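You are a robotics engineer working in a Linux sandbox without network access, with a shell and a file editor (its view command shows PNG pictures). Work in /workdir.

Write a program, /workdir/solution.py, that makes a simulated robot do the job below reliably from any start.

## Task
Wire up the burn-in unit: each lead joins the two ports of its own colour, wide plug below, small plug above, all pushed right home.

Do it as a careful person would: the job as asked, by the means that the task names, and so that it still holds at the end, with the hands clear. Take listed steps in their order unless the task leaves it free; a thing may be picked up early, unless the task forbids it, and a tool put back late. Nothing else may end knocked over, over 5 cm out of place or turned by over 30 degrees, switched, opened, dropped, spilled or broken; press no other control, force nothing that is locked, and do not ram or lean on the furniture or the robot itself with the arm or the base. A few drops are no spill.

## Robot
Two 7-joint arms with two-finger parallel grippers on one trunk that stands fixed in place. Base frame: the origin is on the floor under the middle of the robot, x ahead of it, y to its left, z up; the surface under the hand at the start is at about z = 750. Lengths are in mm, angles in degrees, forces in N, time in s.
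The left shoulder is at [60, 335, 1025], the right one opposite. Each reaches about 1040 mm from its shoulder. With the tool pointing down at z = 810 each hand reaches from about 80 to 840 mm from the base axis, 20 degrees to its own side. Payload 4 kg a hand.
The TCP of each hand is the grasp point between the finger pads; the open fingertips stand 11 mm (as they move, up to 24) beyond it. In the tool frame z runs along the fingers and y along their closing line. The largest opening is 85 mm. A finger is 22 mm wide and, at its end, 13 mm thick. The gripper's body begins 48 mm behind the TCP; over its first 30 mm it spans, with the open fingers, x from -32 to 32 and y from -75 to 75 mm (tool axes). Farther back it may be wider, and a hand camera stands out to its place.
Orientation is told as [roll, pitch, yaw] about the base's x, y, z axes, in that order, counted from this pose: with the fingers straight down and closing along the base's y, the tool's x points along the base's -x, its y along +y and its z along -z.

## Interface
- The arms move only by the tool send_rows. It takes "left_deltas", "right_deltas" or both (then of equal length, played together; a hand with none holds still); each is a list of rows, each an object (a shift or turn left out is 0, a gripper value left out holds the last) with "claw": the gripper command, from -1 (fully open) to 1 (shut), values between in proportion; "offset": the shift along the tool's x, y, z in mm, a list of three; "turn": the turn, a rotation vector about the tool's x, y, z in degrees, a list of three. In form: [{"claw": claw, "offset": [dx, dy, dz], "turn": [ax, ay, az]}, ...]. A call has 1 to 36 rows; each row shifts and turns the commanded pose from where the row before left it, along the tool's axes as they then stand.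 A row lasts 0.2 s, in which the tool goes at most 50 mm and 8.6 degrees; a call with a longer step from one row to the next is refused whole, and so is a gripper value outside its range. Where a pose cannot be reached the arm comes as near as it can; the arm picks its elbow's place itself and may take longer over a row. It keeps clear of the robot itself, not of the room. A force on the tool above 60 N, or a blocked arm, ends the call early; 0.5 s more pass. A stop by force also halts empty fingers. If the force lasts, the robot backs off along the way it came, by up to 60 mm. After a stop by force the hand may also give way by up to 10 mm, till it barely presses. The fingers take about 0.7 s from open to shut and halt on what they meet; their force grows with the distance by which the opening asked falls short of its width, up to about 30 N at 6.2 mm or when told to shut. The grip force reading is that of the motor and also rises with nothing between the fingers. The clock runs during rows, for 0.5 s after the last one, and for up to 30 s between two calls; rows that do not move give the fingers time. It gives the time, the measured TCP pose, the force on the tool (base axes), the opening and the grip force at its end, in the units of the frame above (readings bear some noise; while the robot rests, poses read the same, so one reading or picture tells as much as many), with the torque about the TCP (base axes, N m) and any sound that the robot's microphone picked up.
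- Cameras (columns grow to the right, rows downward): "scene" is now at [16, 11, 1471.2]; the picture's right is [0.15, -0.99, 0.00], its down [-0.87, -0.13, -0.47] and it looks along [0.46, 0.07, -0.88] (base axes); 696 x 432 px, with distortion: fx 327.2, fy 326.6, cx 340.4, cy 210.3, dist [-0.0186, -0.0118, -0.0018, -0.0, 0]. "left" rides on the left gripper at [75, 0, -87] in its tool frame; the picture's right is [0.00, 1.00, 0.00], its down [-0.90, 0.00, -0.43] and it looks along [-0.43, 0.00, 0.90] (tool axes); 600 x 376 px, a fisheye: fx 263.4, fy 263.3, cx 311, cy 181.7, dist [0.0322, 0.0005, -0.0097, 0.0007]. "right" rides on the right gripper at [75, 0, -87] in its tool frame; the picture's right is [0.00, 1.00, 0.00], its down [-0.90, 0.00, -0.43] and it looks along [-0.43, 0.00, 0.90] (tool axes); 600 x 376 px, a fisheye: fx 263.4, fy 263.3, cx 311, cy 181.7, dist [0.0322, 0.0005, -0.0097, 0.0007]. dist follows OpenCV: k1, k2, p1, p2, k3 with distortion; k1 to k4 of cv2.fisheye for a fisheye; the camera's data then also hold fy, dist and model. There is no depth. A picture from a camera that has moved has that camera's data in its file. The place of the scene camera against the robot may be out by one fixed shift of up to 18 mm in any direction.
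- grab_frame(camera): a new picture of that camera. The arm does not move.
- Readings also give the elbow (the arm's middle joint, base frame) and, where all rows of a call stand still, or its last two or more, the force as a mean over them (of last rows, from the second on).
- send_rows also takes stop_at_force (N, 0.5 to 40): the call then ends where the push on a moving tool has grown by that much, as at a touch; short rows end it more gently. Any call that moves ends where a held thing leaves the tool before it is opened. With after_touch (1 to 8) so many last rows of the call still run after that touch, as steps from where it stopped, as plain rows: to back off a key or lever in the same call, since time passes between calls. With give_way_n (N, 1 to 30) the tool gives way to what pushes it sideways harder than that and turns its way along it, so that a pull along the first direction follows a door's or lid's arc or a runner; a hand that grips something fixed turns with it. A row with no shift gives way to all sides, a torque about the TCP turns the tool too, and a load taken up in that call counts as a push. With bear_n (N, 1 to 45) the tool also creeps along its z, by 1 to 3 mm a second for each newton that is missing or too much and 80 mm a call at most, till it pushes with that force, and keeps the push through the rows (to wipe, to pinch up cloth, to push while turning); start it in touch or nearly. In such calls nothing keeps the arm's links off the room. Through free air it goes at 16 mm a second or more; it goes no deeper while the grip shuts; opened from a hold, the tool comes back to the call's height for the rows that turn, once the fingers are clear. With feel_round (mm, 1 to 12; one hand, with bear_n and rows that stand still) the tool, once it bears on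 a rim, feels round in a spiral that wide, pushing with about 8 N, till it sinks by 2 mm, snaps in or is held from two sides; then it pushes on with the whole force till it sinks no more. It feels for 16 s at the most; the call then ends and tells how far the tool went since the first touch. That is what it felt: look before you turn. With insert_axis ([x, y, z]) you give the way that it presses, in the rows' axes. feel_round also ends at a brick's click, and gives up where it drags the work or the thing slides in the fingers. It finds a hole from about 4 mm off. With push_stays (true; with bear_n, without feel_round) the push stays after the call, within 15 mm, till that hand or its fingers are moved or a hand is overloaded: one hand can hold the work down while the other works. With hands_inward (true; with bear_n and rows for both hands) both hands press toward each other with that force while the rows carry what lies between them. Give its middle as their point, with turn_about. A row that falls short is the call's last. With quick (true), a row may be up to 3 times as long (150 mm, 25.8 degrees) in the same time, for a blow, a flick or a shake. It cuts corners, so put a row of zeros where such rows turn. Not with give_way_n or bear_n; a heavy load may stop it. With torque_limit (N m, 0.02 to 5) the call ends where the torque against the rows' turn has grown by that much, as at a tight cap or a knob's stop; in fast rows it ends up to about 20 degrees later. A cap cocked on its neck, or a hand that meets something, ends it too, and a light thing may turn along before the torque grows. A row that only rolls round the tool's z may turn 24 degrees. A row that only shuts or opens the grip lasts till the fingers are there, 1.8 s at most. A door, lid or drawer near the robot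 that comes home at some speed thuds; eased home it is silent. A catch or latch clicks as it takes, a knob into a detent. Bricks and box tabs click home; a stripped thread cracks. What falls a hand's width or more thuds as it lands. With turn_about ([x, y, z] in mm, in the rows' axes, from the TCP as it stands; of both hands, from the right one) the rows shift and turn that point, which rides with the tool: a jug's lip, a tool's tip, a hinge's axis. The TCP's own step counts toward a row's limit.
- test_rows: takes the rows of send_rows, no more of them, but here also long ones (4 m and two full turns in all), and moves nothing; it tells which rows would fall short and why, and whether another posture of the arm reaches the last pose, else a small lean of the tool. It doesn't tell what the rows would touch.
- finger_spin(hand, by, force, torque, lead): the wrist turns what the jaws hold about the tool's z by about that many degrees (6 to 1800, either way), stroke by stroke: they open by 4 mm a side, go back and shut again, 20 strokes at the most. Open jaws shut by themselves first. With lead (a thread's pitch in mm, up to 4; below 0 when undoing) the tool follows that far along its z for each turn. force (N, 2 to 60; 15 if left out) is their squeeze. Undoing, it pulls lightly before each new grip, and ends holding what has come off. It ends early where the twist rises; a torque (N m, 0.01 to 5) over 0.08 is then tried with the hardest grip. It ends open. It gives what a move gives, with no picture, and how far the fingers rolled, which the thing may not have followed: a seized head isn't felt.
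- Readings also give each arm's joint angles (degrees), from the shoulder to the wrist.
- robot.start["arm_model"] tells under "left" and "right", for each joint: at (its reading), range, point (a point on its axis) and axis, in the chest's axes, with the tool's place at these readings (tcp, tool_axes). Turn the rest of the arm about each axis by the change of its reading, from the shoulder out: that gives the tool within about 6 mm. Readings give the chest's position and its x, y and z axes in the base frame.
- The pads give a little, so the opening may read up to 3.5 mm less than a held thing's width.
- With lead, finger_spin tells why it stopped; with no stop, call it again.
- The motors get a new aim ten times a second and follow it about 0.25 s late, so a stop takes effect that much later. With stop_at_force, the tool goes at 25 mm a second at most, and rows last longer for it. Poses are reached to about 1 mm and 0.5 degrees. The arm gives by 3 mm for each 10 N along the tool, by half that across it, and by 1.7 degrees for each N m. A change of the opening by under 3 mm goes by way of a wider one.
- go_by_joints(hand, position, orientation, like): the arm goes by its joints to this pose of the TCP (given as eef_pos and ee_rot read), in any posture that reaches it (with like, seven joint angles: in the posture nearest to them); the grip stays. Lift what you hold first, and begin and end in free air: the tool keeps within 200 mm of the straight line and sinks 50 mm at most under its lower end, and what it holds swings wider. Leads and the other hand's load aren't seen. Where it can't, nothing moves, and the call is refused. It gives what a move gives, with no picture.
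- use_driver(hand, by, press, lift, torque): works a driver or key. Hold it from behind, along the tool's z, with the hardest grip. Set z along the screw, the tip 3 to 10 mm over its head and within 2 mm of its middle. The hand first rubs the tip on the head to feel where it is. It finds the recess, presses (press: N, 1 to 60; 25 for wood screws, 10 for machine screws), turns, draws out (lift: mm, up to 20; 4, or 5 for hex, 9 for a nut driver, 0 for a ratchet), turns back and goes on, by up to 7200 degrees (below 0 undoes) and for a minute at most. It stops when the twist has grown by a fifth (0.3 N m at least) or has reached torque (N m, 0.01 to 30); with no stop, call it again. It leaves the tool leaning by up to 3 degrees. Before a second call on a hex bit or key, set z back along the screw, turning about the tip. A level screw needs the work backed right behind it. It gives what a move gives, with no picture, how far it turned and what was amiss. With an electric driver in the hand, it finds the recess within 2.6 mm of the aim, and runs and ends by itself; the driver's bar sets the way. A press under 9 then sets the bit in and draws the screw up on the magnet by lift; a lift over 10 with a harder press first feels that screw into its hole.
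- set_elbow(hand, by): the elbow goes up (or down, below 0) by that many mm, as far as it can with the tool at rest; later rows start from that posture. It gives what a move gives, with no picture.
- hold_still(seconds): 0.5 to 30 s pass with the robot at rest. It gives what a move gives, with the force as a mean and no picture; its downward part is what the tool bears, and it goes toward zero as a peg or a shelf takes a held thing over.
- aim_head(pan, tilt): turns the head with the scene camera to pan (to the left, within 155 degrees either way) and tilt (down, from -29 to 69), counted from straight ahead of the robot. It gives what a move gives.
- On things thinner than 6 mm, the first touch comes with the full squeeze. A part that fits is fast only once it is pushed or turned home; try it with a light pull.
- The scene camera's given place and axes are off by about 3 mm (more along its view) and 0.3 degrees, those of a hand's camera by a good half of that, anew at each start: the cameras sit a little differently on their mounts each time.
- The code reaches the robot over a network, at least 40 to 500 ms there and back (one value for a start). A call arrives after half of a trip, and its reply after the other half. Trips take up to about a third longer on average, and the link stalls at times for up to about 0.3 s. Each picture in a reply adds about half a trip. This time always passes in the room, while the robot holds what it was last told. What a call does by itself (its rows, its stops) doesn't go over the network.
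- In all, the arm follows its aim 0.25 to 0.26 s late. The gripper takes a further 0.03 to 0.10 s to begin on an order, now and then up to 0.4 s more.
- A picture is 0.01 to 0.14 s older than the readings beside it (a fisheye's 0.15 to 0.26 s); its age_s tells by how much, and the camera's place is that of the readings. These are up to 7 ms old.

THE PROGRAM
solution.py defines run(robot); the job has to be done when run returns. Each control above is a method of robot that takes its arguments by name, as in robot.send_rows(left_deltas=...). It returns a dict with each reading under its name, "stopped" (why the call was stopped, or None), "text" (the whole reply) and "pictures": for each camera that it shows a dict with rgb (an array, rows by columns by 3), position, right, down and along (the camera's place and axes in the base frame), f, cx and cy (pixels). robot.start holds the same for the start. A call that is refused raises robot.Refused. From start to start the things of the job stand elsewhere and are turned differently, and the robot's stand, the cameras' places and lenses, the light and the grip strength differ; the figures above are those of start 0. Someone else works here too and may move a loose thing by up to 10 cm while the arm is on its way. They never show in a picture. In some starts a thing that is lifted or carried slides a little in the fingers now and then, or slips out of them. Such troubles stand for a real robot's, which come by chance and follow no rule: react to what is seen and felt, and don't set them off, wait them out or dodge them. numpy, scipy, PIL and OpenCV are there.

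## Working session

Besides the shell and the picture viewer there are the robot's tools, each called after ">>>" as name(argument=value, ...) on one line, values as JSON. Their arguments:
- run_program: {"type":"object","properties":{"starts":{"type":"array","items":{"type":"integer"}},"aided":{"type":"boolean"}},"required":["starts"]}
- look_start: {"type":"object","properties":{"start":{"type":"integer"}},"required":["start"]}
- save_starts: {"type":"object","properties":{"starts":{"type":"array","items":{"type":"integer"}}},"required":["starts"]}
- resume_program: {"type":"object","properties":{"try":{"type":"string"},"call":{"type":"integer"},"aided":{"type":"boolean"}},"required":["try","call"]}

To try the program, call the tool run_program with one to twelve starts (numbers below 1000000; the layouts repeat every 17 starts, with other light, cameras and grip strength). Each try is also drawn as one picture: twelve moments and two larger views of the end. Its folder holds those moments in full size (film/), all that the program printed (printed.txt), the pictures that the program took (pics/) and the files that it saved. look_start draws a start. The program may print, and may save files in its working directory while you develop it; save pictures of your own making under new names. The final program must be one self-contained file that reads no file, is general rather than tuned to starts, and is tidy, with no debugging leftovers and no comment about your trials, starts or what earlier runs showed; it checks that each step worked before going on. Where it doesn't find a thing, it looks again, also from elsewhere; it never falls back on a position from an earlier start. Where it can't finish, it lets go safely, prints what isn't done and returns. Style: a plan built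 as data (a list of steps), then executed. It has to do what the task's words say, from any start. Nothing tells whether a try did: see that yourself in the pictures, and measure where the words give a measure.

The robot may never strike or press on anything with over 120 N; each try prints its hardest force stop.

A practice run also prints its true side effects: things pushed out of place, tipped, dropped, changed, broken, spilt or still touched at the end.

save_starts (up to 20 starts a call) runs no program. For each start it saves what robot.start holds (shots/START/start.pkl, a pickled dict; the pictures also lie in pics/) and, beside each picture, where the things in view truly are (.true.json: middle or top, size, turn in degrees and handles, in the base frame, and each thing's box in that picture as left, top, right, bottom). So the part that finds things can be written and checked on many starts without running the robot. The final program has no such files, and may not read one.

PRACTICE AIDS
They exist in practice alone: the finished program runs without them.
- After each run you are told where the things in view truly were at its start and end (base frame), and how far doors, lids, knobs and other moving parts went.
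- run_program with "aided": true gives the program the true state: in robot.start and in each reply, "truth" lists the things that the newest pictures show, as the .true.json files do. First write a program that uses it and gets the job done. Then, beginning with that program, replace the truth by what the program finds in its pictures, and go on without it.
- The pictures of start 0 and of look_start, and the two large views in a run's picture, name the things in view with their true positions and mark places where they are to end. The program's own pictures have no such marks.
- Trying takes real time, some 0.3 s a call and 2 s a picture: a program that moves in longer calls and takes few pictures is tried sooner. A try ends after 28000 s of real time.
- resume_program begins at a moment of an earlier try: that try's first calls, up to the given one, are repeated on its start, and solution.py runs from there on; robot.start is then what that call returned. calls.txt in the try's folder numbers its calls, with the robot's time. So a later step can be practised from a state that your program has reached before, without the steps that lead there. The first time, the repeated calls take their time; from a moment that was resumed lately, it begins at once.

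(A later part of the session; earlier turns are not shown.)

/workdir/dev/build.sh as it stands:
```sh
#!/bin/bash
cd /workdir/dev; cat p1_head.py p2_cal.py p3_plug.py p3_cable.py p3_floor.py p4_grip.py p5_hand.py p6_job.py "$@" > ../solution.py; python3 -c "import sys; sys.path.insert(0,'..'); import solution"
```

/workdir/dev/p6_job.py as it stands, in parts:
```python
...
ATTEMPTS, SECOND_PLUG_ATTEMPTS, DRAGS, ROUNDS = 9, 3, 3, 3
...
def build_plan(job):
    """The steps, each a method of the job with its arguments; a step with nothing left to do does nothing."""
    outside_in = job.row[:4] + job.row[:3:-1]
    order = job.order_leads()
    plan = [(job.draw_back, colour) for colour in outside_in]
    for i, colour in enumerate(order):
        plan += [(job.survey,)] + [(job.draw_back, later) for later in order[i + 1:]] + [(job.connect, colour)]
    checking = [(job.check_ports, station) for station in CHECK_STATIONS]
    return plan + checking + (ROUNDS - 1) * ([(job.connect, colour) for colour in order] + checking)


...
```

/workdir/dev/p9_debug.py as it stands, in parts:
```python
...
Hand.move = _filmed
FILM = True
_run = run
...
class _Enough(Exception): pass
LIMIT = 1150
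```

```bash
cd /workdir; cat dev/p4_grip.py dev/p3_floor.py dev/p3_cable.py
```

```text
# ---------------------------------------------------------------- the grips

FINGER_LENGTH, FINGER_THICKNESS, TIP_BEYOND_TCP = 22.0, 13.0, 24.0
HAND_POINTS = np.concatenate([  # fingers, knuckles, body and camera, in the tool frame
    grid(xs, ys, zs).reshape(-1, 3) for xs, ys, zs in (
        ([-11, 0, 11], [-26, -13, 13, 26], [24, 10, -5]), ([-16, 0, 16], [-50, -30, 30, 50], [-20, -35]),
        ([-32, 0, 32], [-68, -35, 0, 35, 68], [-48, -65]), ([55, 80, 100], [-25, 0, 25], [-68, -90]))])


@dataclass
class Grip:
    """The fingers come down at the landing, slide along the lead to the position and shut there."""
    landing: np.ndarray
    position: np.ndarray
    axes: np.ndarray
    opening: float
    behind: float  # how far along the lead it is behind the plug's middle
    forward: float  # the heading of what it holds, towards that plug's tip
    cost: float
    for_plugging: bool = False

    def facing(self, forward):
        """The upright tool that gives what it holds this heading."""
        return tool_pose(tool_yaw(self.axes) + forward - self.forward)

    def leaning(self, angle):
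        """The same grip with the tool leaning along the lead, and a corner of the fingertips doing the work."""
        axes = self.axes @ turn(0.0, angle)
        corner = np.array([-np.sign(angle) * FINGER_LENGTH / 2, 0.0, TIP_BEYOND_TCP])
        position = self.position + self.axes @ (corner * [0.3, 0.0, 1.0]) - axes @ corner
        return Grip(position, position, axes, self.opening, self.behind, self.forward, self.cost + 0.5)


@dataclass
class Hold:
    """A plug in the fingers, with the pose that the hand had when they shut."""
    plug: Plug
    grip: Grip
    position: np.ndarray
    axes: np.ndarray

    @property
    def tip(self):
        """The plug's tip in the tool frame; the fingers have centred it."""
        reach = BODY[self.plug.kind][0] / 2 + SHELL[self.plug.kind][0]
        return (self.plug.point([reach, 0.0, 0.0]) - self.position) @ self.axes * [1.0, 0.0, 1.0]

    @property
    def lean(self):
        """The pitch of the tool that makes the plug level."""
        forward = self.plug.axes[:, 0] @ self.axes
        return -float(np.degrees(np.arctan2(forward[2], -forward[0])))

    def firm(self, opening):
        """Whether fingers at this opening hold the plug across its width."""
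        return abs(opening - BODY[self.plug.kind][1]) < 1.2


def near_cable(points, cable):
    return np.linalg.norm(points[:, None, :2] - cable[:, :2], axis=2).min(1) < 4.6


def plan_grips(chart, others, middle, frame, size, behind, slides):
    """The ways to shut the fingers on a thing of this width and height, priced by what else they would meet."""
    width, height = size
    thin = height <= CABLE
    near = others & (np.linalg.norm((chart.points - middle)[:, :2], axis=1) < 75.0)
    u, v, level = ((chart.points[near] - middle) @ frame + [0.0, 0.0, height / 2]).T
    v = np.abs(v)
    bulky = chart.bulky[near] & (level > -2.0) & (level < 22.0)
    lying = ~bulky & (level > -3.0) & (level < 5.0)
    raised = ~bulky & (level >= 5.0)
    dip = FINGER_LENGTH / 2 * abs(frame[2, 0])

    def area(things, start, end, inner, outer):
        along = np.abs(u - (start + end) / 2) < abs(end - start) / 2 + FINGER_LENGTH / 2 + 1.0
        return (things & along & (v >= inner) & (v <= outer)).sum() * CELL ** 2 / 100.0

    grips = []
    for opening in width + np.array([7.0, 13.0, 22.0]):
        inner, outer = opening / 2 - 1.0, opening / 2 + FINGER_THICKNESS + 1.0
        for slide in slides:
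            under = area(lying, slide, slide, 0.0 if thin else width / 2, outer)
            cost = (0.012 * abs(opening - width - (13.0 if thin else 7.0))
                    + (3.0 * under if thin else 0.3 * min(under, 1.0))
                    + 0.5 * area(raised, slide, slide, inner, outer)
                    + 0.15 * area(raised & (level > 40.0), slide, slide, outer, 50.0)
                    + 6.0 * area(bulky, slide, slide, width / 2 + 1.0, outer)
                    + 2.0 * area(raised & (level < 45.0), slide, slide, 0.0, inner))
            if slide:
                cost += (0.25 + 0.008 * abs(slide) + 0.1 * area(lying | raised, slide, 0.0, width / 2, outer)
                         + 0.6 * area(bulky, slide, 0.0, width / 2 + 1.0, outer))
            tips = middle + (-6.0 if thin else 1.0 - height / 2) * frame[:, 2]
            floor = 0.4 if thin else CABLE + 0.5 if under > 0.08 else 1.0
            tips[2] = max(tips[2], TABLE_Z + dip + floor)
            position = tips + TIP_BEYOND_TCP * frame[:, 2]
            landing = position + slide * frame[:, 0] if slide else position
            grips += [Grip(landing, position, frame @ tool_pose(yaw), opening, behind,
                           heading(frame[:, 0]), cost) for yaw in (0.0, 180.0)]
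    return grips


def body_grips(chart, plug, cable):
    """Grips on the plug's body; those on its rear, with the camera behind, serve to plug it in."""
    length, width, height = BODY[plug.kind]
    on_edge = abs(plug.roll) > 45.0
    size = (height, width) if on_edge else (width, height)
    pitch = float(np.clip(plug.pitch, -35.0, 35.0)) if abs(plug.pitch) > 7.0 else 0.0
    frame = turn(plug.yaw, pitch)
    u, v, h = ((chart.points - plug.centre) @ turn(plug.yaw, plug.pitch)).T
    own = chart.colours == NAMES.index(plug.colour)
    grey = (chart.colours >= NAMES.index("white")) & ((h < size[1] / 2 + 2.0) | chart.bulky)
    on_plug = (np.abs(v) < size[0] / 2 + 3.0) & (u > -length / 2 - RELIEF_LENGTH) & (u < length / 2 + 12.0)
    on_cable = (np.abs(v) < size[0] / 2 + 2.5) & near_cable(chart.points, cable[:14])
    others = ~((on_plug | on_cable) & (own | grey))
    slides = [0.0] if pitch else np.arange(-42.0, 42.1, 6.0)
    grips = []
    for behind, price in ((4.0, 0.0), (9.0, 0.25), (13.0, 0.6), (-8.0, 0.0), (-14.0, 0.2)):
        for grip in plan_grips(chart, others, plug.centre - behind * frame[:, 0], frame, size, behind, slides):
            grip.for_plugging = behind > 0 and grip.axes[:, 0] @ frame[:, 0] < 0 and not on_edge
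            grip.cost += price
            grips.append(grip)
    return grips


def cable_grips(chart, plug, cable):
    """Grips on the plug's cable, all along it."""
    grips = []
    for k in range(4, len(cable) - 3, 2):
        others = ~near_cable(chart.points, cable[max(k - 7, 0):k + 8])
        frame = turn(heading(cable[k - 3] - cable[k + 3]))
        behind = BODY[plug.kind][0] / 2 + k * STRIDE
        grips += plan_grips(chart, others, cable[k - 2:k + 3].mean(0), frame, (CABLE, CABLE), behind, [0.0])
    return grips


def is_clear(grip, unit, seated):
    """Whether the hand keeps off the unit, the plugs that sit in it and what lies beyond the leads' area."""
    points = unit.local(np.concatenate([point + HAND_POINTS @ grip.axes.T for point in (grip.landing, grip.position)]))
    x, y, z = points.T
    if ((y < AREA_Y[0]) & (z < 40.0)).any():
        return False
    if any(((x > front - 3) & (z < top + 4) & (np.abs(y) < UNIT_HALF_WIDTH + 5)).any() for front, top in UNIT_TIERS):
        return False
    offsets = [points - unit.local(unit.port(*key)) + [17.0, 0.0, 0.0] for key in seated]
    return not any(((np.abs(offset[:, :2]) < [20.0, 13.0]).all(1) & (offset[:, 2] < 11.0)).any() for offset in offsets)


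# ---------------------------------------------------------------- free room

@dataclass
class Lay:
    """Where the far plug of a lead is to rest, and the heading along which the lead runs from there."""
    spot: np.ndarray
    heading: float
    cost: float

    def point(self, along, height, left=0.0):
        return at_height(self.spot + turn(self.heading) @ [along, left, 0.0], height)


def whole_mat(bare):
    """The cells of 2 mm that belong to the mat, with what lies on it."""
    return cv2.morphologyEx(bare.astype(np.uint8), cv2.MORPH_CLOSE, np.ones((23, 23))) > 0


class Floor:
    """What covers the bench, cell by cell in the unit's frame."""
    STEP = 2.0
    CORNER = np.array([-330.0, AREA_Y[0]])

    def __init__(self, views, unit):
        self.unit = unit
        self.cells = grid(np.arange(self.CORNER[0], 120.0, self.STEP), np.arange(*AREA_Y, self.STEP), [2.0])[:, :, 0]
        points = unit.point(self.cells)
        self.bare = np.zeros(points.shape[:2], bool)
        self.leads = np.zeros((len(NAMES), *points.shape[:2]), bool)
        nearest = np.full(points.shape[:2], np.inf)
        for view in views:
            distance = np.linalg.norm(points - view.centre, axis=2)
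            better = (distance < nearest) & (view.sample(view.open_sight, points) > 0.9)
            nearest[better] = distance[better]
            self.bare[better] = view.sample(view.classes == BARE, points[better]) > 0.5
            for index, name in enumerate(NAMES):
                shown = (view.classes == index) | (view.strands[index] > (0.5 if name == "black" else 0.3))
                self.leads[index, better] = view.sample(shown, points[better]) > 0.5
        self.mat = whole_mat(self.bare)
        self.mat &= (self.cells[..., 0] < -5.0) | (np.abs(self.cells[..., 1]) > UNIT_HALF_WIDTH + 15.0)
        self.leads &= self.mat

    def room(self, colour, points):
        """How far each point of the unit's frame is from the mat's edge and from all but the lead of this colour."""
        own = cv2.dilate(self.leads[NAMES.index(colour)].astype(np.uint8), np.ones((9, 9))) > 0
        taken = (~self.bare | self.leads.any(0)) & ~own
        _, labels, stats, _ = cv2.connectedComponentsWithStats(taken.astype(np.uint8))
        free = self.mat & ~(taken & (stats[labels, cv2.CC_STAT_AREA] > 8))
        distances = self.STEP * cv2.distanceTransform(np.pad(free, 1).astype(np.uint8), cv2.DIST_L2, 3)
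        return map_coordinates(distances, np.moveaxis((points - self.CORNER) / self.STEP + 1.0, -1, 0), order=1)

    def lays(self, colour, anchor=None):
        """All ways to lay a lead out, as spots, headings and costs: up to a plug in the anchor port, or all flat."""
        spots = grid(np.arange(-240.0, -70.0, 15.0), np.arange(-375.0, 360.0, 15.0), np.arange(-110.0, 111.0, 10.0))
        spots, headings = spots.reshape(-1, 3)[:, :2], spots.reshape(-1, 3)[:, 2]
        ways = np.stack([np.cos(np.radians(headings)), np.sin(np.radians(headings))], 1)
        along = np.array([-70.0, -40.0, -10.0, 20.0, 55.0, 100.0, 150.0, 200.0, 260.0, 320.0, 370.0])
        wanted = np.array([30.0, 35.0, 50.0, 45.0, 30.0, 20.0, 15.0, 15.0, 15.0, 25.0, 35.0])
        prices = np.array([0.4, 0.7, 1.5, 1.0, 0.4, 0.2, 0.1, 0.1, 0.1, 0.3, 0.8])
        points = spots[:, None] + along[:, None] * ways[:, None]
        lacking = (1.0 - self.room(colour, points) / wanted).clip(0) * prices
        last = points[:, -1 if anchor is None else -2]
        fits = (last[:, 0] < (-65.0 if anchor is None else -30.0)) & (last[:, 1] > AREA_Y[0] + 40.0) & (last[:, 1] < AREA_Y[1] - 30.0)
        if anchor is None:
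            costs = lacking.sum(1)
        else:
            onward = self.unit.local(anchor)[:2] - spots
            distances = np.linalg.norm(onward, axis=1)
            bends = np.degrees(np.arccos(((onward * ways).sum(1) / distances).clip(-1, 1)))
            costs = lacking[:, :-3].sum(1) + ((distances - 290.0) / 130.0) ** 2 + (bends / 110.0) ** 2
            fits &= distances < 310.0
        return (self.unit.point(np.pad(spots, ((0, 0), (0, 1))))[fits], headings[fits] + self.unit.yaw, costs[fits])


# ---------------------------------------------------------------- the cables

CELL, STRIDE = 1.5, 4.0


class Chart:
    """What lies around a place: the last view gives the colours, the others give the heights."""

    def __init__(self, views, unit, middle, half):
        self.eye = views[-1].centre
        steps = np.arange(-half, half, CELL)
        self.corner = np.array([middle[0] - half, middle[1] - half, TABLE_Z])
        plane = [middle[0], middle[1], TABLE_Z] + grid(steps, steps, [0.0])[:, :, 0]
        self.shares = np.array([views[-1].sample(strand, plane) for strand in views[-1].strands])
        self.shares[NAMES.index("black")] = (1.25 * self.shares[NAMES.index("black")] - 0.25).clip(0)
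        self.heights = self.match_heights(views, plane)

        marked = self.shares.sum(0) > 0.4
        covered = views[-1].sample((views[-1].classes != BARE) & views[-1].open_sight, plane) > 0.5
        big = cv2.morphologyEx(covered.astype(np.uint8), cv2.MORPH_OPEN, np.ones((15, 15))) > 0
        thick = cv2.morphologyEx(marked.astype(np.uint8), cv2.MORPH_OPEN, np.ones((5, 5))) > 0
        points = self.lifted(plane, np.where(big, 8.0, self.heights))
        x, y, z = np.moveaxis(unit.local(points), -1, 0)
        keep = (marked | big) & ~(thick & (z < 2.5)) & ((x < -6.0) | (np.abs(y) > UNIT_HALF_WIDTH + 20.0))
        self.points = points[keep]
        self.colours = np.where(big, OTHER, self.shares.argmax(0))[keep]
        self.bulky = (thick | big)[keep]

    def lifted(self, points, heights):
        """Points of the table, moved up their lines of sight to these heights."""
        return points + (self.eye - points) * (np.asarray(heights) / (self.eye[2] - TABLE_Z))[..., None]

    def match_heights(self, views, plane):
        levels = np.concatenate([np.arange(0.0, 12.0, 2.0), np.arange(12.0, 100.0, 3.5)])
        wanted = views[-1].sample(views[-1].ink, plane)
        size = np.abs(wanted).sum(-1)
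        costs = []
        for level in levels:
            points, cost = self.lifted(plane, level), np.zeros_like(size)
            for view in views[:-1]:
                seen = view.sample(np.where(view.open_sight[..., None], view.ink, np.nan), points, np.nan)
                miss = np.minimum(np.abs(seen - wanted).sum(-1), size)
                cost += np.where(np.isnan(miss), 0.6 * size, miss)
            costs.append(cv2.GaussianBlur(cost + size * (0.002 * abs(level - 2.0)), (0, 0), 1.8))
        return levels[np.argmin(costs, 0)]

    def at(self, image, points):
        cells = np.moveaxis((points - self.corner)[..., :2] / CELL, -1, 0)
        return map_coordinates(image, cells, order=1)

    def trace(self, plug, length):
        """The plug's cable, as points STRIDE apart from the back of its body, as far as it can be followed."""
        own = cv2.GaussianBlur(self.shares[NAMES.index(plug.colour)], (0, 0), 0.6)
        evidence = np.maximum(np.tanh(2.5 * own), 0.45 * np.tanh(2.5 * self.shares.sum(0)))
        root, tail = (self.eye + (point - self.eye) * (self.eye[2] - TABLE_Z) / (self.eye[2] - point[2])
                      for point in plug.point([[-BODY[plug.kind][0] / 2 - back, 0.0, 0.0] for back in (0.0, 10.0)]))
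        bends = np.radians([-28.0, -17.0, -8.0, 0.0, 8.0, 17.0, 28.0])
        paths, angles, scores = root[None, None], np.radians([heading(tail - root)]), np.zeros(1)
        for _ in range(int(length / STRIDE)):
            angles = (angles[:, None] + bends).ravel()
            steps = STRIDE * np.stack([np.cos(angles), np.sin(angles), 0 * angles], 1)
            ends = np.repeat(paths[:, -1], len(bends), 0) + steps
            scores = ((scores[:, None] - 2.0 * bends ** 2).ravel()
                      + 0.5 * (self.at(evidence, ends) + self.at(evidence, ends - steps / 2)))
            order = np.argsort(-scores)
            states = np.rint(np.column_stack([ends[order, :2] / 1.5, angles[order] / 0.2]))
            best = order[np.sort(np.unique(states, axis=0, return_index=True)[1])[:300]]
            paths = np.concatenate([paths[best // len(bends)], ends[best, None]], 1)
            angles, scores = angles[best], scores[best]
        found = self.at(own, paths[0]) > 0.2
        found[:3] = True
        steps = np.flatnonzero(found)
        last = steps[np.argmax(np.append(np.diff(steps), 99) > 9)]
        heights = np.interp(np.arange(last + 1), steps, self.at(self.heights, paths[0][steps]))
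        return self.lifted(paths[0][:last + 1], median_filter(heights, 5, mode="nearest").clip(CABLE / 2))
```

```bash
cd /workdir; cat dev/p1_head.py dev/p2_cal.py
```

```text
"""Wire up the burn-in unit: every lead into the two ports of its colour.

The unit is found with the head camera and measured with the hand cameras. The
plan is a list of steps, one for each plug. A step finds its plug, works out a
grip that keeps clear of the other cables, pushes the plug home and checks it.
Lengths are in mm, angles in degrees and forces in N, in the base frame.
"""
from collections import Counter
from dataclasses import dataclass, field
from functools import cached_property
from itertools import product

import cv2
import numpy as np
from scipy.ndimage import map_coordinates, maximum_filter, median_filter
from scipy.optimize import least_squares, linear_sum_assignment
from scipy.spatial.transform import Rotation
from scipy.special import expit

TABLE_Z = 750.0
MAT = np.array([72.0, 157.0, 138.0])
COLOURS = {
    "red": (182, 58, 55), "orange": (232, 133, 50), "yellow": (238, 215, 60),
    "green": (85, 185, 88), "blue": (78, 118, 210), "purple": (150, 92, 195),
    "white": (228, 228, 224), "black": (52, 53, 55),
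}
HUES = {  # middle, half range, least saturation
    "red": (358, 14, 0.42), "orange": (26, 12, 0.5), "yellow": (54, 14, 0.5),
    "green": (118, 22, 0.38), "blue": (222, 18, 0.42), "purple": (277, 25, 0.33),
}
NAMES = list(COLOURS)
BARE, OTHER = 8, 9

# The unit, in its own frame: x into it, y to the left, z up from the table.
PORT_Y = 245.0 - 70.0 * np.arange(8)
PORT_XZ = {"wide": (0.0, 32.0), "small": (55.0, 92.0)}
LABEL_HALF = (21.0, 15.0)
UNIT_HALF_WIDTH = 292.0
UNIT_TIERS = ((0.0, 58.0), (55.0, 118.0))
AREA_Y = (-418.0, 400.0)  # the part of the bench that the leads lie on
PORTS = np.array([[x, y, z] for x, z in PORT_XZ.values() for y in PORT_Y])

# The plugs, as length, width and height.
BODY = {"wide": np.array([24.0, 16.0, 8.0]), "small": np.array([21.0, 12.3, 6.5])}
SHELL = {"wide": np.array([9.0, 12.0, 4.5]), "small": np.array([7.0, 8.3, 2.5])}
RELIEF_LENGTH = 10.0
CABLE, CABLE_LENGTH = 3.2, 355.0  # its thickness, and its length from body to body

TOOL_DOWN = np.diag([-1.0, 1.0, -1.0])
UP = np.array([0.0, 0.0, 1.0])


# ---------------------------------------------------------------- geometry

def turn(yaw=0.0, pitch=0.0, roll=0.0):
    return Rotation.from_euler("xyz", [roll, pitch, yaw], degrees=True).as_matrix()


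def tool_pose(yaw=0.0, pitch=0.0, roll=0.0):
    return turn(yaw, pitch, roll) @ TOOL_DOWN


def wrap(angle):
    return (angle + 180.0) % 360.0 - 180.0


def heading(vector):
    return float(np.degrees(np.arctan2(vector[1], vector[0])))


def tool_yaw(axes):
    return heading(-axes[:, 0])


def at_height(point, height):
    return np.array([point[0], point[1], TABLE_Z + height])


def grid(*axes):
    return np.stack(np.meshgrid(*axes, indexing="ij"), -1)


class View:
    """A picture with its camera; the fix corrects how the camera sits on its mount."""

    def __init__(self, picture, fix=np.zeros(6)):
        self.picture = picture
        self.rgb = picture["rgb"]
        axes = np.stack([picture["right"], picture["down"], picture["along"]], 1)
        self.centre = picture["position"] + axes @ fix[:3]
        self.axes = axes @ Rotation.from_rotvec(fix[3:], degrees=True).as_matrix()

    def project(self, points):
        x, y, z = np.moveaxis((points - self.centre) @ self.axes, -1, 0)
        lens, k = self.picture, self.picture["dist"]
        if lens["model"] == "fisheye":
            r = np.maximum(np.hypot(x, y), 1e-9)
            t = np.arctan2(r, z)
            t2 = t * t
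            scale = t * (1 + t2 * (k[0] + t2 * (k[1] + t2 * (k[2] + t2 * k[3])))) / r
            a, b = x * scale, y * scale
        else:
            x, y = x / np.maximum(z, 1.0), y / np.maximum(z, 1.0)
            r2 = np.minimum(x * x + y * y, 3.0)
            scale = 1 + r2 * (k[0] + r2 * (k[1] + r2 * k[4]))
            a = x * scale + 2 * k[2] * x * y + k[3] * (r2 + 2 * x * x)
            b = y * scale + k[2] * (r2 + 2 * y * y) + 2 * k[3] * x * y
        return np.stack([lens["f"] * a + lens["cx"], lens["fy"] * b + lens["cy"]], -1)

    def sample(self, image, points, outside=0.0):
        """The values of an image where the points show in this view."""
        uv = self.project(points).astype(np.float32)
        flat = uv.reshape(-1, 2)
        padded = np.resize(flat, (-(-len(flat) // 1000), 1000, 2))
        values = cv2.remap(image.astype(np.float32), padded, None, cv2.INTER_LINEAR,
                           borderMode=cv2.BORDER_CONSTANT, borderValue=(outside,) * 4)
        return values.reshape(-1, *image.shape[2:])[:len(flat)].reshape(uv.shape[:-1] + image.shape[2:])

    @cached_property
    def balanced(self):
        """The picture with its light and colour cast taken out by way of the mat."""
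        image = self.rgb.astype(np.float32)
        hue, saturation, value = cv2.split(cv2.cvtColor(image / 255, cv2.COLOR_RGB2HSV))
        mat = (np.abs(hue - 168) < 20) & (saturation > 0.35) & (value > 0.2)
        if mat.sum() < 500:
            return image
        gain = MAT / np.median(image[mat], 0)
        return image * (gain[1] * (gain / gain[1]) ** [0.6, 1.0, 1.0]).astype(np.float32)

    @cached_property
    def classes(self):
        """For each pixel the index of its lead colour, or BARE for the mat, or OTHER."""
        smooth = cv2.GaussianBlur(self.balanced, (0, 0), 0.5)
        hue, saturation, value = cv2.split(cv2.cvtColor(smooth / 255, cv2.COLOR_RGB2HSV))
        classes = np.full(hue.shape, OTHER, np.uint8)
        classes[(np.abs(hue - 167) < 19) & (saturation > 0.36)] = BARE
        classes[(saturation < 0.22) & (value > 0.58)] = NAMES.index("white")
        classes[(saturation < 0.36) & (value < 0.36)] = NAMES.index("black")
        for name, (middle, half, least) in HUES.items():
            classes[(np.abs(wrap(hue - middle)) < half) & (saturation > least) & (value > 0.18)] = NAMES.index(name)
        return classes

    @cached_property
    def ink(self):
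        """How each pixel differs from the background around it."""
        smooth = cv2.GaussianBlur(self.balanced, (0, 0), 0.6)
        return smooth - cv2.medianBlur(smooth.clip(0, 255).astype(np.uint8), 35)

    @cached_property
    def strands(self):
        """For each lead colour the share that it has in each pixel; this finds thin cables too."""
        rows, columns = np.nonzero((np.linalg.norm(self.ink, axis=2) > 14) & self.open_sight)
        ink = self.ink[rows, columns]
        behind = cv2.GaussianBlur(self.balanced, (0, 0), 0.6)[rows, columns] - ink
        shades = np.array([0.55, 0.7, 0.85, 1.0, 1.12], np.float32)[:, None]
        full = (np.array(list(COLOURS.values()), np.float32)[:, None] * shades)[:, :, None] - behind
        share = ((full * ink).sum(-1) / ((full * full).sum(-1) + 1)).clip(0, 1)
        miss = np.linalg.norm(ink - share[..., None] * full, axis=-1) + 6 * np.abs(shades - 0.85)
        colour, shade = np.divmod(miss.reshape(-1, len(ink)).argmin(0), len(shades))
        strands = np.zeros((len(NAMES), *self.rgb.shape[:2]), np.float32)
        strands[colour, rows, columns] = share[colour, shade, np.arange(len(ink))]
        return strands

    @cached_property
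    def open_sight(self):
        """The pixels that neither the lens's rim nor the open fingers cover."""
        rows, columns = np.indices(self.rgb.shape[:2])
        rows, columns = rows - self.picture["cy"], columns - self.picture["cx"]
        between = (np.abs(columns) < 72) & (rows < 130)
        return (np.hypot(rows, columns) < 270) & ((rows < 24) | between)


# ---------------------------------------------------------------- the unit

@dataclass
class Unit:
    origin: np.ndarray
    yaw: float
    slots: dict = field(default_factory=dict)

    def point(self, local):
        return self.origin + np.asarray(local, float) @ turn(self.yaw).T

    def local(self, point):
        return (point - self.origin) @ turn(self.yaw)

    @property
    def inward(self):
        return turn(self.yaw)[:, 0]

    def port(self, colour, kind):
        x, z = PORT_XZ[kind]
        return self.point([x, PORT_Y[self.slots[colour, kind]], z])


def find_unit(view, near=None):
    """The pose at which two rows of eight labels stand out best from a plain face."""
    step, low = 2.0, np.array([150.0, -800.0])
    plane = grid(np.arange(low[0], 1000, step), np.arange(low[1], 800, step))
    maps = []
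    for _, z in PORT_XZ.values():
        points = np.dstack([plane, np.full(plane.shape[:2], TABLE_Z + z)])
        colour = np.log(cv2.blur(view.sample(view.rgb, points), (7, 3)) + 25.0)
        maps.append(colour - 0.7 * colour.mean(-1, keepdims=True))

    def scores(poses):
        cos, sin = np.cos(np.radians(poses[:, 2])), np.sin(np.radians(poses[:, 2]))

        def colour_at(tier, x, y):
            at = np.stack([poses[:, 0] + cos * x - sin * y, poses[:, 1] + sin * x + cos * y])
            i, j = np.rint((at - low[:, None]) / step).astype(int)
            return maps[tier][i.clip(0, plane.shape[0] - 1), j.clip(0, plane.shape[1] - 1)]

        total = np.zeros(len(poses))
        for k, (x, y, _) in enumerate(PORTS):
            left, right, face, beyond = (colour_at(k // 8, x, y + dy) for dy in (11, -11, 32, -36))
            contrast = np.minimum(np.linalg.norm(left - face, axis=1), np.linalg.norm(right - face, axis=1))
            total += np.minimum(contrast, 0.6) - 0.7 * (np.ptp(face, axis=1) + np.ptp(beyond, axis=1))
        return total / len(PORTS)

    if near is None:
        poses = grid(np.arange(350, 800, 6.0), np.arange(-300, 300, 8.0), np.arange(-30, 30.1, 1.5))
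    else:
        poses = [*near.origin[:2], near.yaw] + grid(np.arange(-27, 28, 3.0), np.arange(-28, 29, 4.0), np.arange(-2, 2.1))
    poses = poses.reshape(-1, 3)
    best = poses[scores(poses).argmax()]
    poses = best + grid(np.arange(-8, 8.1), np.arange(-10, 10.1), np.arange(-2, 2.1, 0.25)).reshape(-1, 3)
    score = scores(poses)
    if score.max() < (0.12 if near is None else 0.03):
        return None
    x, y, yaw = poses[score > score.max() - 0.02].mean(0)
    return Unit(np.array([x, y, TABLE_Z]), yaw)


def find_label(view, unit, port, reach):
    """The pixel of a label's middle, found from its four edges, or None if it is hidden."""
    step = 0.5
    ys = np.arange(-LABEL_HALF[0] - reach - 2, LABEL_HALF[0] + reach + 2.1, step)
    zs = np.arange(-LABEL_HALF[1] - reach - 2, LABEL_HALF[1] + reach + 2.1, step)
    points = unit.point(port + grid([0.0], ys, zs)[0])
    uv = view.project(points)
    size = np.linalg.norm(uv[0, 0] - uv[0, -1]) / np.ptp(zs), np.linalg.norm(uv[0, 0] - uv[-1, 0]) / np.ptp(ys)
    if min(size) < 0.45 or (np.abs(uv - [300, 188]) > [250, 186]).any():
        return None
    patch = cv2.GaussianBlur(view.sample(view.rgb, points), (0, 0), 1.0)
    half = [int(h / step) for h in LABEL_HALF]
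    across = np.linalg.norm(cv2.blur(np.gradient(patch, axis=0), (2 * half[1] - 11, 1)), axis=2)
    upward = np.linalg.norm(cv2.blur(np.gradient(patch, axis=1), (1, 2 * half[0] - 11)), axis=2)
    i, j = slice(half[0], -half[0]), slice(half[1], -half[1])
    edges = np.stack([across[2 * half[0]:, j], across[:-2 * half[0], j],
                      upward[i, 2 * half[1]:], upward[i, :-2 * half[1]]])
    score = np.sqrt(edges).sum(0)
    a, b = np.unravel_index(score.argmax(), score.shape)
    if not (0 < a < score.shape[0] - 1 and 0 < b < score.shape[1] - 1):
        return None
    if edges[:, a, b].min() < max(2.0, 0.3 * edges[:, a, b].max()):
        return None
    da = 0.5 * (score[a + 1, b] - score[a - 1, b]) / (2 * score[a, b] - score[a + 1, b] - score[a - 1, b])
    db = 0.5 * (score[a, b + 1] - score[a, b - 1]) / (2 * score[a, b] - score[a, b + 1] - score[a, b - 1])
    shift = [0.0, ys[a + half[0]] + da * step, zs[b + half[1]] + db * step]
    return view.project(unit.point(port + shift))


def measure_unit(albums, unit):
    """Fit the unit's place and each camera's seat on its mount to the labels; one album to a camera."""

    def unpack(x):
        return Unit(unit.origin + [x[0], x[1], 0.0], unit.yaw + x[2]), x[3:].reshape(-1, 6)

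    def errors(x):
        moved, fixes = unpack(x)
        return np.concatenate([View(picture, fixes[k]).project(moved.point(ports)) - pixels
                               for k, picture, ports, pixels in sightings]).ravel()

    spread = np.array([20.0, 20.0, 3.0] + [2.0, 2.0, 4.0, 0.2, 0.2, 0.2] * len(albums))
    x = np.zeros(len(spread))
    for reach in (12.0, 5.0, 3.0):
        moved, fixes = unpack(x)
        sightings = []
        for k, album in enumerate(albums):
            for picture in album:
                found = [(port, find_label(View(picture, fixes[k]), moved, port, reach)) for port in PORTS]
                found = [pair for pair in found if pair[1] is not None]
                if found:
                    sightings.append((k, picture, *map(np.array, zip(*found))))
            if sum(len(ports) for camera, _, ports, _ in sightings if camera == k) < 12:
                return None
        for scale in (reach / 2, 0.7):
            x = least_squares(lambda x: np.concatenate([errors(x), 0.5 * x / spread]), x,
                              loss="cauchy", f_scale=scale).x
    if (np.hypot(*errors(x).reshape(-1, 2).T) < 1.5).mean() < 0.7:
        return None
    return unpack(x)


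def read_port_colours(views, unit):
    """Which port of each row has which colour, from each label's shade against the face beside it."""
    slots = {}
    spots = grid([0.0], [-16.0, -12.0, 12.0, 16.0], [-8.0, 0.0, 8.0]).reshape(-1, 3)
    face = grid([0.0], [-25.0, -27.0], [-8.0, 0.0, 8.0]).reshape(-1, 3)
    wanted = np.log(np.array(list(COLOURS.values())) / 155.0)
    for kind, ports in zip(PORT_XZ, PORTS.reshape(2, 8, 3)):
        cost = np.zeros((8, 8))
        for i, port in enumerate(ports):
            label, beside = unit.point(port + spots), unit.point(port + face)
            shades = [np.median(view.sample(view.rgb, label), 0) / (np.median(view.sample(view.rgb, beside), 0) + 1)
                      for view in views if np.linalg.norm(view.centre - label[0]) < 320.0
                      and view.sample(view.open_sight, np.concatenate([label, beside])).min() > 0.9]
            if shades:
                cost[i] = np.linalg.norm(np.log(np.median(shades, 0) + 0.1) - wanted, axis=1)
        for i, j in zip(*linear_sum_assignment(cost)):
            slots[NAMES[j], kind] = int(i)
    return slots
```

```bash
cd /workdir; cat dev/p3_plug.py
```

```text
# ---------------------------------------------------------------- the plugs

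@dataclass
class Plug:
    """A plug's body: its middle, and axes with x towards the tip and y across its width."""
    colour: str
    kind: str
    centre: np.ndarray
    axes: np.ndarray
    score: float = 0.0

    @property
    def yaw(self):
        return heading(self.axes[:, 0])

    @property
    def pitch(self):
        return -float(np.degrees(np.arcsin(self.axes[2, 0])))

    @property
    def roll(self):
        return float(np.degrees(np.arctan2(self.axes[2, 1], self.axes[2, 2])) + 90.0) % 180.0 - 90.0

    def point(self, local):
        return self.centre + np.asarray(local, float) @ self.axes.T


def plug_template(length, width, shell):
    """Points of a plug seen from above: where its colour must show, must not, and where metal is."""
    half = length / 2
    body = grid(np.linspace(1.5 - half, half - 1.5, 7), np.linspace(1.3 - width / 2, width / 2 - 1.3, 4))
    tail = grid(-half - np.array([2.0, 4.0, 6.0, 8.0, 10.0, 13.0]), [0.0])
    sides = grid(np.linspace(1.5 - half, half - 1.5, 6), [-width / 2 - 1.7, width / 2 + 1.7])
    ends = np.concatenate([grid([-half - 3, -half - 7], [-5.5, 5.5]).reshape(-1, 2),
                           grid([half + shell + 3, half + shell + 6], [-1.5, 1.5]).reshape(-1, 2)])
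    metal = grid([half + 2.5, half + shell - 2], [-2.0, 0.0, 2.0])
    ahead = grid(half + shell + np.array([6.0, 10.0, 14.0]), [-3.0, 0.0, 3.0])
    return [part.reshape(-1, 2) for part in (body, tail, sides, ends, metal, ahead)]


def spot_plugs(views, colour, area, allowed, heights):
    """Rough poses of whatever looks like a plug of this colour at the area's allowed points, best first."""
    index = NAMES.index(colour)
    own = [np.where(v.open_sight, np.where(v.classes == index, 1.0, 0.35 * (v.classes != BARE)), np.nan) for v in views]
    grey = [np.where(v.open_sight, (v.classes >= NAMES.index("white")) & (v.classes != BARE), np.nan) for v in views]

    def evidence(images, points):
        values = np.array([v.sample(image, points, np.nan) for v, image in zip(views, images)])
        known = np.isfinite(values)
        mean = np.where(known, values, 0.0).sum(0) / np.maximum(known.sum(0), 1)
        return 0.5 * (mean + np.minimum(mean, np.where(known, values, 1.0).min(0)))

    disc = cv2.getStructuringElement(cv2.MORPH_ELLIPSE, (5, 5)).astype(np.float32)
    layers = np.array([cv2.filter2D(evidence(own, area + h * UP), -1, disc / disc.sum()) for h in heights])
    layers = np.array([cv2.GaussianBlur(layer, (0, 0), 1.5) - 0.0008 * h for layer, h in zip(layers, heights)])
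    blobs = layers.max(0) * allowed
    peaks = np.argwhere((blobs == maximum_filter(blobs, 7)) & (blobs > 0.48))
    peaks = sorted(map(tuple, peaks), key=lambda at: -blobs[at])[:12]

    yaws = np.arange(-180.0, 180.0, 7.5)
    spins = np.array([turn(yaw)[:2, :2] for yaw in yaws])
    shifts = grid(np.arange(-7, 7.1, 2), np.arange(-3, 3.1, 1.0)).reshape(-1, 2)
    patch = grid(np.arange(-45.0, 45.1, 0.5), np.arange(-45.0, 45.1, 0.5), [0.0])[:, :, 0]
    found = []
    for at in peaks:
        seed = area[at] + heights[layers[(slice(None), *at)].argmax()] * UP
        colours, metals = evidence(own, seed + patch), evidence(grey, seed + patch)
        for kind, roll in (("wide", 0), ("small", 0), ("wide", 90), ("small", 90)):
            parts = plug_template(BODY[kind][0], BODY[kind][2 if roll else 1], SHELL[kind][0])
            means = []
            for part, image in zip(parts, (colours, colours, colours, colours, metals, colours)):
                xy = np.einsum("yij,spj->yspi", spins, shifts[:, None] + part)
                i, j = np.moveaxis(np.rint(2 * xy + 90).astype(int), -1, 0)
                means.append(image[i, j].mean(-1))
            score = 1.3 * means[0] + 0.45 * means[1] - 0.8 * means[2] - 0.6 * means[3] + 0.25 * means[4] - 1.0
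            score -= 2.0 * (means[5] - 0.6).clip(0)  # a strip of tape goes on where a plug ends
            y, s = np.unravel_index(score.argmax(), score.shape)
            centre = seed + np.append(spins[y] @ shifts[s], 0.0)
            found.append(Plug(colour, kind, centre, turn(yaws[y], 0.0, roll), score.max() - 0.12 * bool(roll)))
    return sorted((plug for plug in found if plug.score > 0.2), key=lambda plug: -plug.score)


BOX_CORNERS = grid([-0.5, 0.5], [-0.5, 0.5], [-0.5, 0.5]).reshape(8, 3)
BOX_FACES = np.array([[0, 1, 3, 2], [4, 6, 7, 5], [0, 4, 5, 1], [2, 3, 7, 6], [0, 2, 6, 4], [1, 5, 7, 3]])


def quad_cover(quads, pixels, blur):
    """How much of each pixel each quadrangle covers; those that face away cover nothing."""
    edges = np.roll(quads, -1, 1) - quads
    normals = edges[..., ::-1] * [1.0, -1.0] / (np.linalg.norm(edges, axis=2, keepdims=True) + 1e-9)
    inside = expit((normals @ pixels.T - (normals * quads).sum(-1, keepdims=True)) / blur)
    return (inside[:, 0] + inside[:, 2] - 1).clip(0) * (inside[:, 1] + inside[:, 3] - 1).clip(0)


def plug_outline(plug, view, swell=0.0):
    """The faces of body, shell and strain relief that the view shows, as pixel quadrangles."""
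    body, shell = BODY[plug.kind] + swell, SHELL[plug.kind]
    eye = (view.centre - plug.centre) @ plug.axes
    facing = BOX_FACES[[0, 2, 4] + (eye > 0)]
    across = np.cross(eye, [1.0, 0.0, 0.0])
    across /= np.linalg.norm(across)
    root, end = np.array([-body[0] / 2, 0, 0]), np.array([-body[0] / 2 - RELIEF_LENGTH, 0, 0])
    relief = [root + 2.6 * across, end + 2.0 * across, end - 2.0 * across, root - 2.6 * across]
    quads = np.concatenate([(BOX_CORNERS * body)[facing],
                            (BOX_CORNERS * shell + [(body[0] + shell[0]) / 2, 0, 0])[facing], [relief]])
    return view.project(plug.point(quads))


def fit_plug(guesses, views, free=(True,) * 6):
    """Fit each guess to the views' pixels; the best fit, scored by the share of pixels it explains."""
    index = NAMES.index(guesses[0].colour)
    along_mat = np.outer(MAT, MAT) / (MAT @ MAT)
    whiten = np.eye(3) - 0.55 * along_mat
    crops = []
    for view in views:
        region = np.zeros(view.classes.shape, np.uint8)
        for guess in guesses:
            cv2.fillConvexPoly(region, cv2.convexHull(plug_outline(guess, view).reshape(-1, 2).astype(np.int32)), 1)
        region = (cv2.dilate(region, np.ones((7, 7))) > 0) & view.open_sight
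        foreign = cv2.morphologyEx(((view.classes < NAMES.index("white")) & (view.classes != index)).astype(np.uint8),
                                   cv2.MORPH_OPEN, np.ones((2, 2)))
        region &= cv2.dilate(foreign, np.ones((3, 3))) == 0
        own = region & (view.classes == index)
        if own.sum() > 30:
            behind = region & (view.classes == BARE)
            behind = behind if behind.sum() > 30 else region & ~own
            crops.append((view, np.argwhere(region)[:, ::-1].astype(float), view.balanced[region] @ whiten,
                          np.median(view.balanced[own], 0) @ whiten, np.median(view.balanced[behind], 0) @ whiten))
    if not crops:
        return None
    metal = np.full(3, 120.0) @ whiten

    def errors(plug, x):
        out = []
        for (view, pixels, seen, own, behind), shift in zip(crops, x[9:].reshape(-1, 2)):
            cover = quad_cover(plug_outline(plug, view, x[6:9] - 0.4) + shift, pixels, 0.42)
            body = cover[:3].sum(0).clip(0, 1)
            relief = cover[6] * (1 - cover[1:3].sum(0).clip(0, 1))
            shell = cover[3:6].sum(0).clip(0, 1) * (1 - body)
            cover[0] *= 1 - relief
            bare = (1 - cover[:3].sum(0) - relief - shell).clip(0)
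            shares = np.stack([*cover[:3], relief, shell, bare])
            tints = np.array([own, own, own, own, metal, behind])
            normal = (shares @ shares.T) * (tints @ tints.T)
            ridge = 3.0 * np.diag((tints * tints).sum(1))
            shades = np.linalg.solve(normal + ridge, ((shares @ seen) * tints).sum(1) + ridge.diagonal() * 0.85)
            shades = shades.clip([0.3, 0.3, 0.3, 0.6, 0.3, 0.6], [1.4, 1.4, 1.4, 1.4, 2.2, 1.4])
            miss = (seen - shares.T @ (shades[:, None] * tints)) / (0.22 * np.linalg.norm(own - behind) + 4.0)
            size = (miss * miss).sum(1, keepdims=True)
            out.append(miss / np.sqrt(1 + size))
        return np.concatenate(out)

    def moved(guess, x):
        x = x[:6] * free
        return Plug(guess.colour, guess.kind, guess.centre + guess.axes @ x[:3],
                    guess.axes @ Rotation.from_rotvec(x[3:], degrees=True).as_matrix())

    fits = []
    spread = np.array([4.0, 4.0, 4.0, 4.0, 3.0, 10.0, 0.4, 0.4, 0.4] + [0.25] * 2 * len(crops))
    for guess in guesses:
        x = least_squares(lambda x: np.append(errors(moved(guess, x), x), 0.5 * x / spread),
                          np.zeros(len(spread)), x_scale=spread, method="lm", max_nfev=12 * len(spread), ftol=1e-3).x
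        plug = moved(guess, x)
        plug.score = 1.0 - (errors(plug, x) ** 2).sum(1).mean()
        fits.append(plug)
    return max(fits, key=lambda plug: plug.score)


def lay_flat(plug):
    """Take a plug that is all but flat on the table as lying flat on it."""
    rest = TABLE_Z + BODY[plug.kind][2] / 2
    if plug.centre[2] < rest + 1.8 and abs(plug.pitch) < 7.0 and abs(plug.roll) < 15.0:
        return Plug(plug.colour, plug.kind, np.append(plug.centre[:2], rest), turn(plug.yaw), plug.score)
    return plug


def measure_seat(views, home):
    """How far a plug's rear stands out from and beside its place when right home; None if the port is empty."""
    step = 0.25
    length, width, height = BODY[home.kind]
    outs, sides = np.arange(-3.0, 9.1, step), np.arange(-6.0, 6.1, step)
    shifts = grid(-outs, sides, [0.0])
    corner = np.array([[-length / 2, y, 0.0] for y in np.linspace(3.5, width / 2 - 1.0, 3)])
    flank = np.array([[x - length / 2, width / 2, 0.0] for x in (1.5, 3.0, 4.5, 6.0)])
    tint = np.array(COLOURS[home.colour]) / np.linalg.norm(COLOURS[home.colour])
    strengths = []
    for view in views:
        eye = (view.centre - home.centre) @ home.axes
        likeness = view.balanced @ tint / (np.linalg.norm(view.balanced, axis=2) + 1.0)
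        edges = []
        for points, outward in ((corner, [-1, 0, 0]), (flank, [0, 1, 0])):
            for mirror in ([1, 1, 1], [1, -1, 1]):
                edge, normal = points * mirror, np.multiply(outward, mirror)
                edge = shifts + edge + height / 2 * UP * np.sign((edge[0] - eye) @ normal)
                inside, outside = (home.point(edge + gap * normal) for gap in (-0.9, 0.9))
                contrast = np.linalg.norm(view.sample(view.balanced, inside) - view.sample(view.balanced, outside), axis=-1)
                edges.append((contrast * (view.sample(likeness, inside) > 0.95)).mean(-1))
        strengths.append(edges)
    edges = np.max(strengths, 0)
    score = np.sqrt(edges).sum(0)
    i, j = np.unravel_index(score.argmax(), score.shape)
    return (outs[i], sides[j]) if np.sort(edges[:, i, j])[1] > 15.0 else None
```

```bash
cd /workdir/dev; mkdir -p v4a; cp p*.py v4a/; sed -i 's/^FILM = True/FILM = False/; s/^LIMIT = 1150/LIMIT = 4200/' p9_debug.py
python3 - <<'E'
import re
p='p6_job.py'; s=open(p).read()
s=s.replace("""    return plan + checking + (ROUNDS - 1) * ([(job.connect, colour) for colour in order] + checking)""","""    return plan + checking + (ROUNDS - 1) * ([(job.connect, colour) for colour in order] + checking) + checking""")
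open(p,'w').write(s)
E
./build.sh p9_debug.py; cat t_fl.py; cat t_ch.py; ls ../runs | tail -8; ls ../runs/020_start52 | head -30
```

```text
import sys,glob,pickle,time; sys.path.insert(0,'.'); sys.path.insert(0,'dev')
import numpy as np, cv2
from solution import *
from mont import mont
class R:
    start=None
class H(Hand):
    def __init__(s,name): s.name=name; s.side=1. if name=='left' else -1.; s.shoulder=SHOULDER*[1,s.side,1]
SL={}
for i,c in enumerate("white red black yellow orange blue purple green".split()): SL[c,'wide']=i
for i,c in enumerate("red yellow white black blue green orange purple".split()): SL[c,'small']=i
def load(files):
    V=[]
    for f in files:
        p,fix,o,yaw=pickle.load(open(f,'rb')); V.append(View(p,fix))
    return V,Unit(o,yaw,SL)
def draw(V,U,colour):
    t=time.time(); F=Floor(V,U); t1=time.time()
    room=F.room(colour,F.cells[...,:2])
    im=np.zeros(room.shape+(3,),np.uint8); im[...,1]=(room.clip(0,60)*2+50*(room>0))
    for i,c in enumerate(NAMES): im[F.leads[i]]=COLOURS[c]
    im=cv2.resize(im[::-1,::-1],None,fx=1.5,fy=1.5,interpolation=cv2.INTER_NEAREST)
    def px(p):
        l=U.local(p); return (int((AREA_Y[1]-l[1])*0.75),int((120-l[0])*0.75))
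    j=Job.__new__(Job); j.unit=U; j.hands=[H('left'),H('right')]; j.tried={c:[] for c in NAMES}
    for hand,col in zip(j.hands,((255,255,255),(255,120,255))):
        L=j.best_lays(F,hand,colour,'small',U.port(colour,'wide')-30*U.inward,True)
        for l in L[:2]:
            cv2.line(im,px(l.point(0,0)),px(l.point(310,0)),col,1); cv2.circle(im,px(l.spot),5,col,1); cv2.putText(im,'%.1f'%l.cost,px(l.spot),0,0.4,col,1)
    print('floor %.1fs lays %.1fs'%(t1-t,time.time()-t1))
    return im
if __name__=='__main__':
    ims=[]
    for r,c in (('019_start38','green'),('019_start34','green'),('019_start39','purple'),('019_start41','orange')):
        F=sorted(glob.glob(f'runs/{r}/sv*.pkl'))[-5:]
        ims.append(draw(*load(F),c))
    mont(ims,2,'v/b.png')
import sys,time; sys.path.insert(0,'dev')
from show import *
ims=[];labs=[]
def draw(d,ch,traces):
    v=d['V'][-1]; im=cv2.resize(v.rgb,None,fx=2,fy=2,interpolation=cv2.INTER_CUBIC); im2=(im*0.35).astype(np.uint8)
    col=cv2.applyColorMap(((ch.points[:,2]-750)*4).clip(0,255).astype(np.uint8)[:,None],cv2.COLORMAP_TURBO)[:,0,::-1]
    for p,c,b in zip(v.project(ch.points)*2+.5,col,ch.bulky): cv2.circle(im2,tuple(p.astype(int)),1 if b else 2,c.tolist(),-1)
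    for t in traces:
        for p in v.project(t)*2+.5: cv2.circle(im,tuple(p.astype(int)),2,(255,0,255),-1)
    c=int(np.clip(v.project(d['point'])[0],140,460))*2
    return [cv2.resize(i[:480,c-280:c+280][::-1,::-1],None,fx=.7,fy=.7,interpolation=cv2.INTER_AREA) for i in (im,im2)]
if __name__=='__main__':
  for a in sys.argv[1:]:
    if '_' in a: run=a; continue
    d=load(run,a); t=time.time(); ch=Chart(d['V'],d['U'],d['point']-[40,0,0],120); t1=time.time()
    tr=[ch.trace(p,130) for p in d['P']]; print(a,'%.1f %.1f'%(t1-t,time.time()-t1),[np.round(x[::4,2]-750).astype(int).tolist() for x in tr])
    ims+=draw(d,ch,tr); labs+=[a,'']
  mont(ims,4,'v/a.png',labs)
019_start46
019_start48
020_start51
020_start52
020_start55
020_start56
020_start58
020_start59
calls.txt
ex01.pkl
ex02.pkl
ex03.pkl
ex04.pkl
ex05.pkl
ex06.pkl
ex07.pkl
ex08.pkl
ex09.pkl
ex10.pkl
ex11.pkl
ex12.pkl
ex13.pkl
ex14.pkl
film.png
hang0224.png
hang0292.png
hang0362.png
log.txt
moves.txt
printed.txt
solution.py
surveys.txt
sv0035_0.pkl
sv0037_0.pkl
sv0039_0.pkl
sv0043_0.pkl
sv0045_0.pkl
sv0047_0.pkl
```

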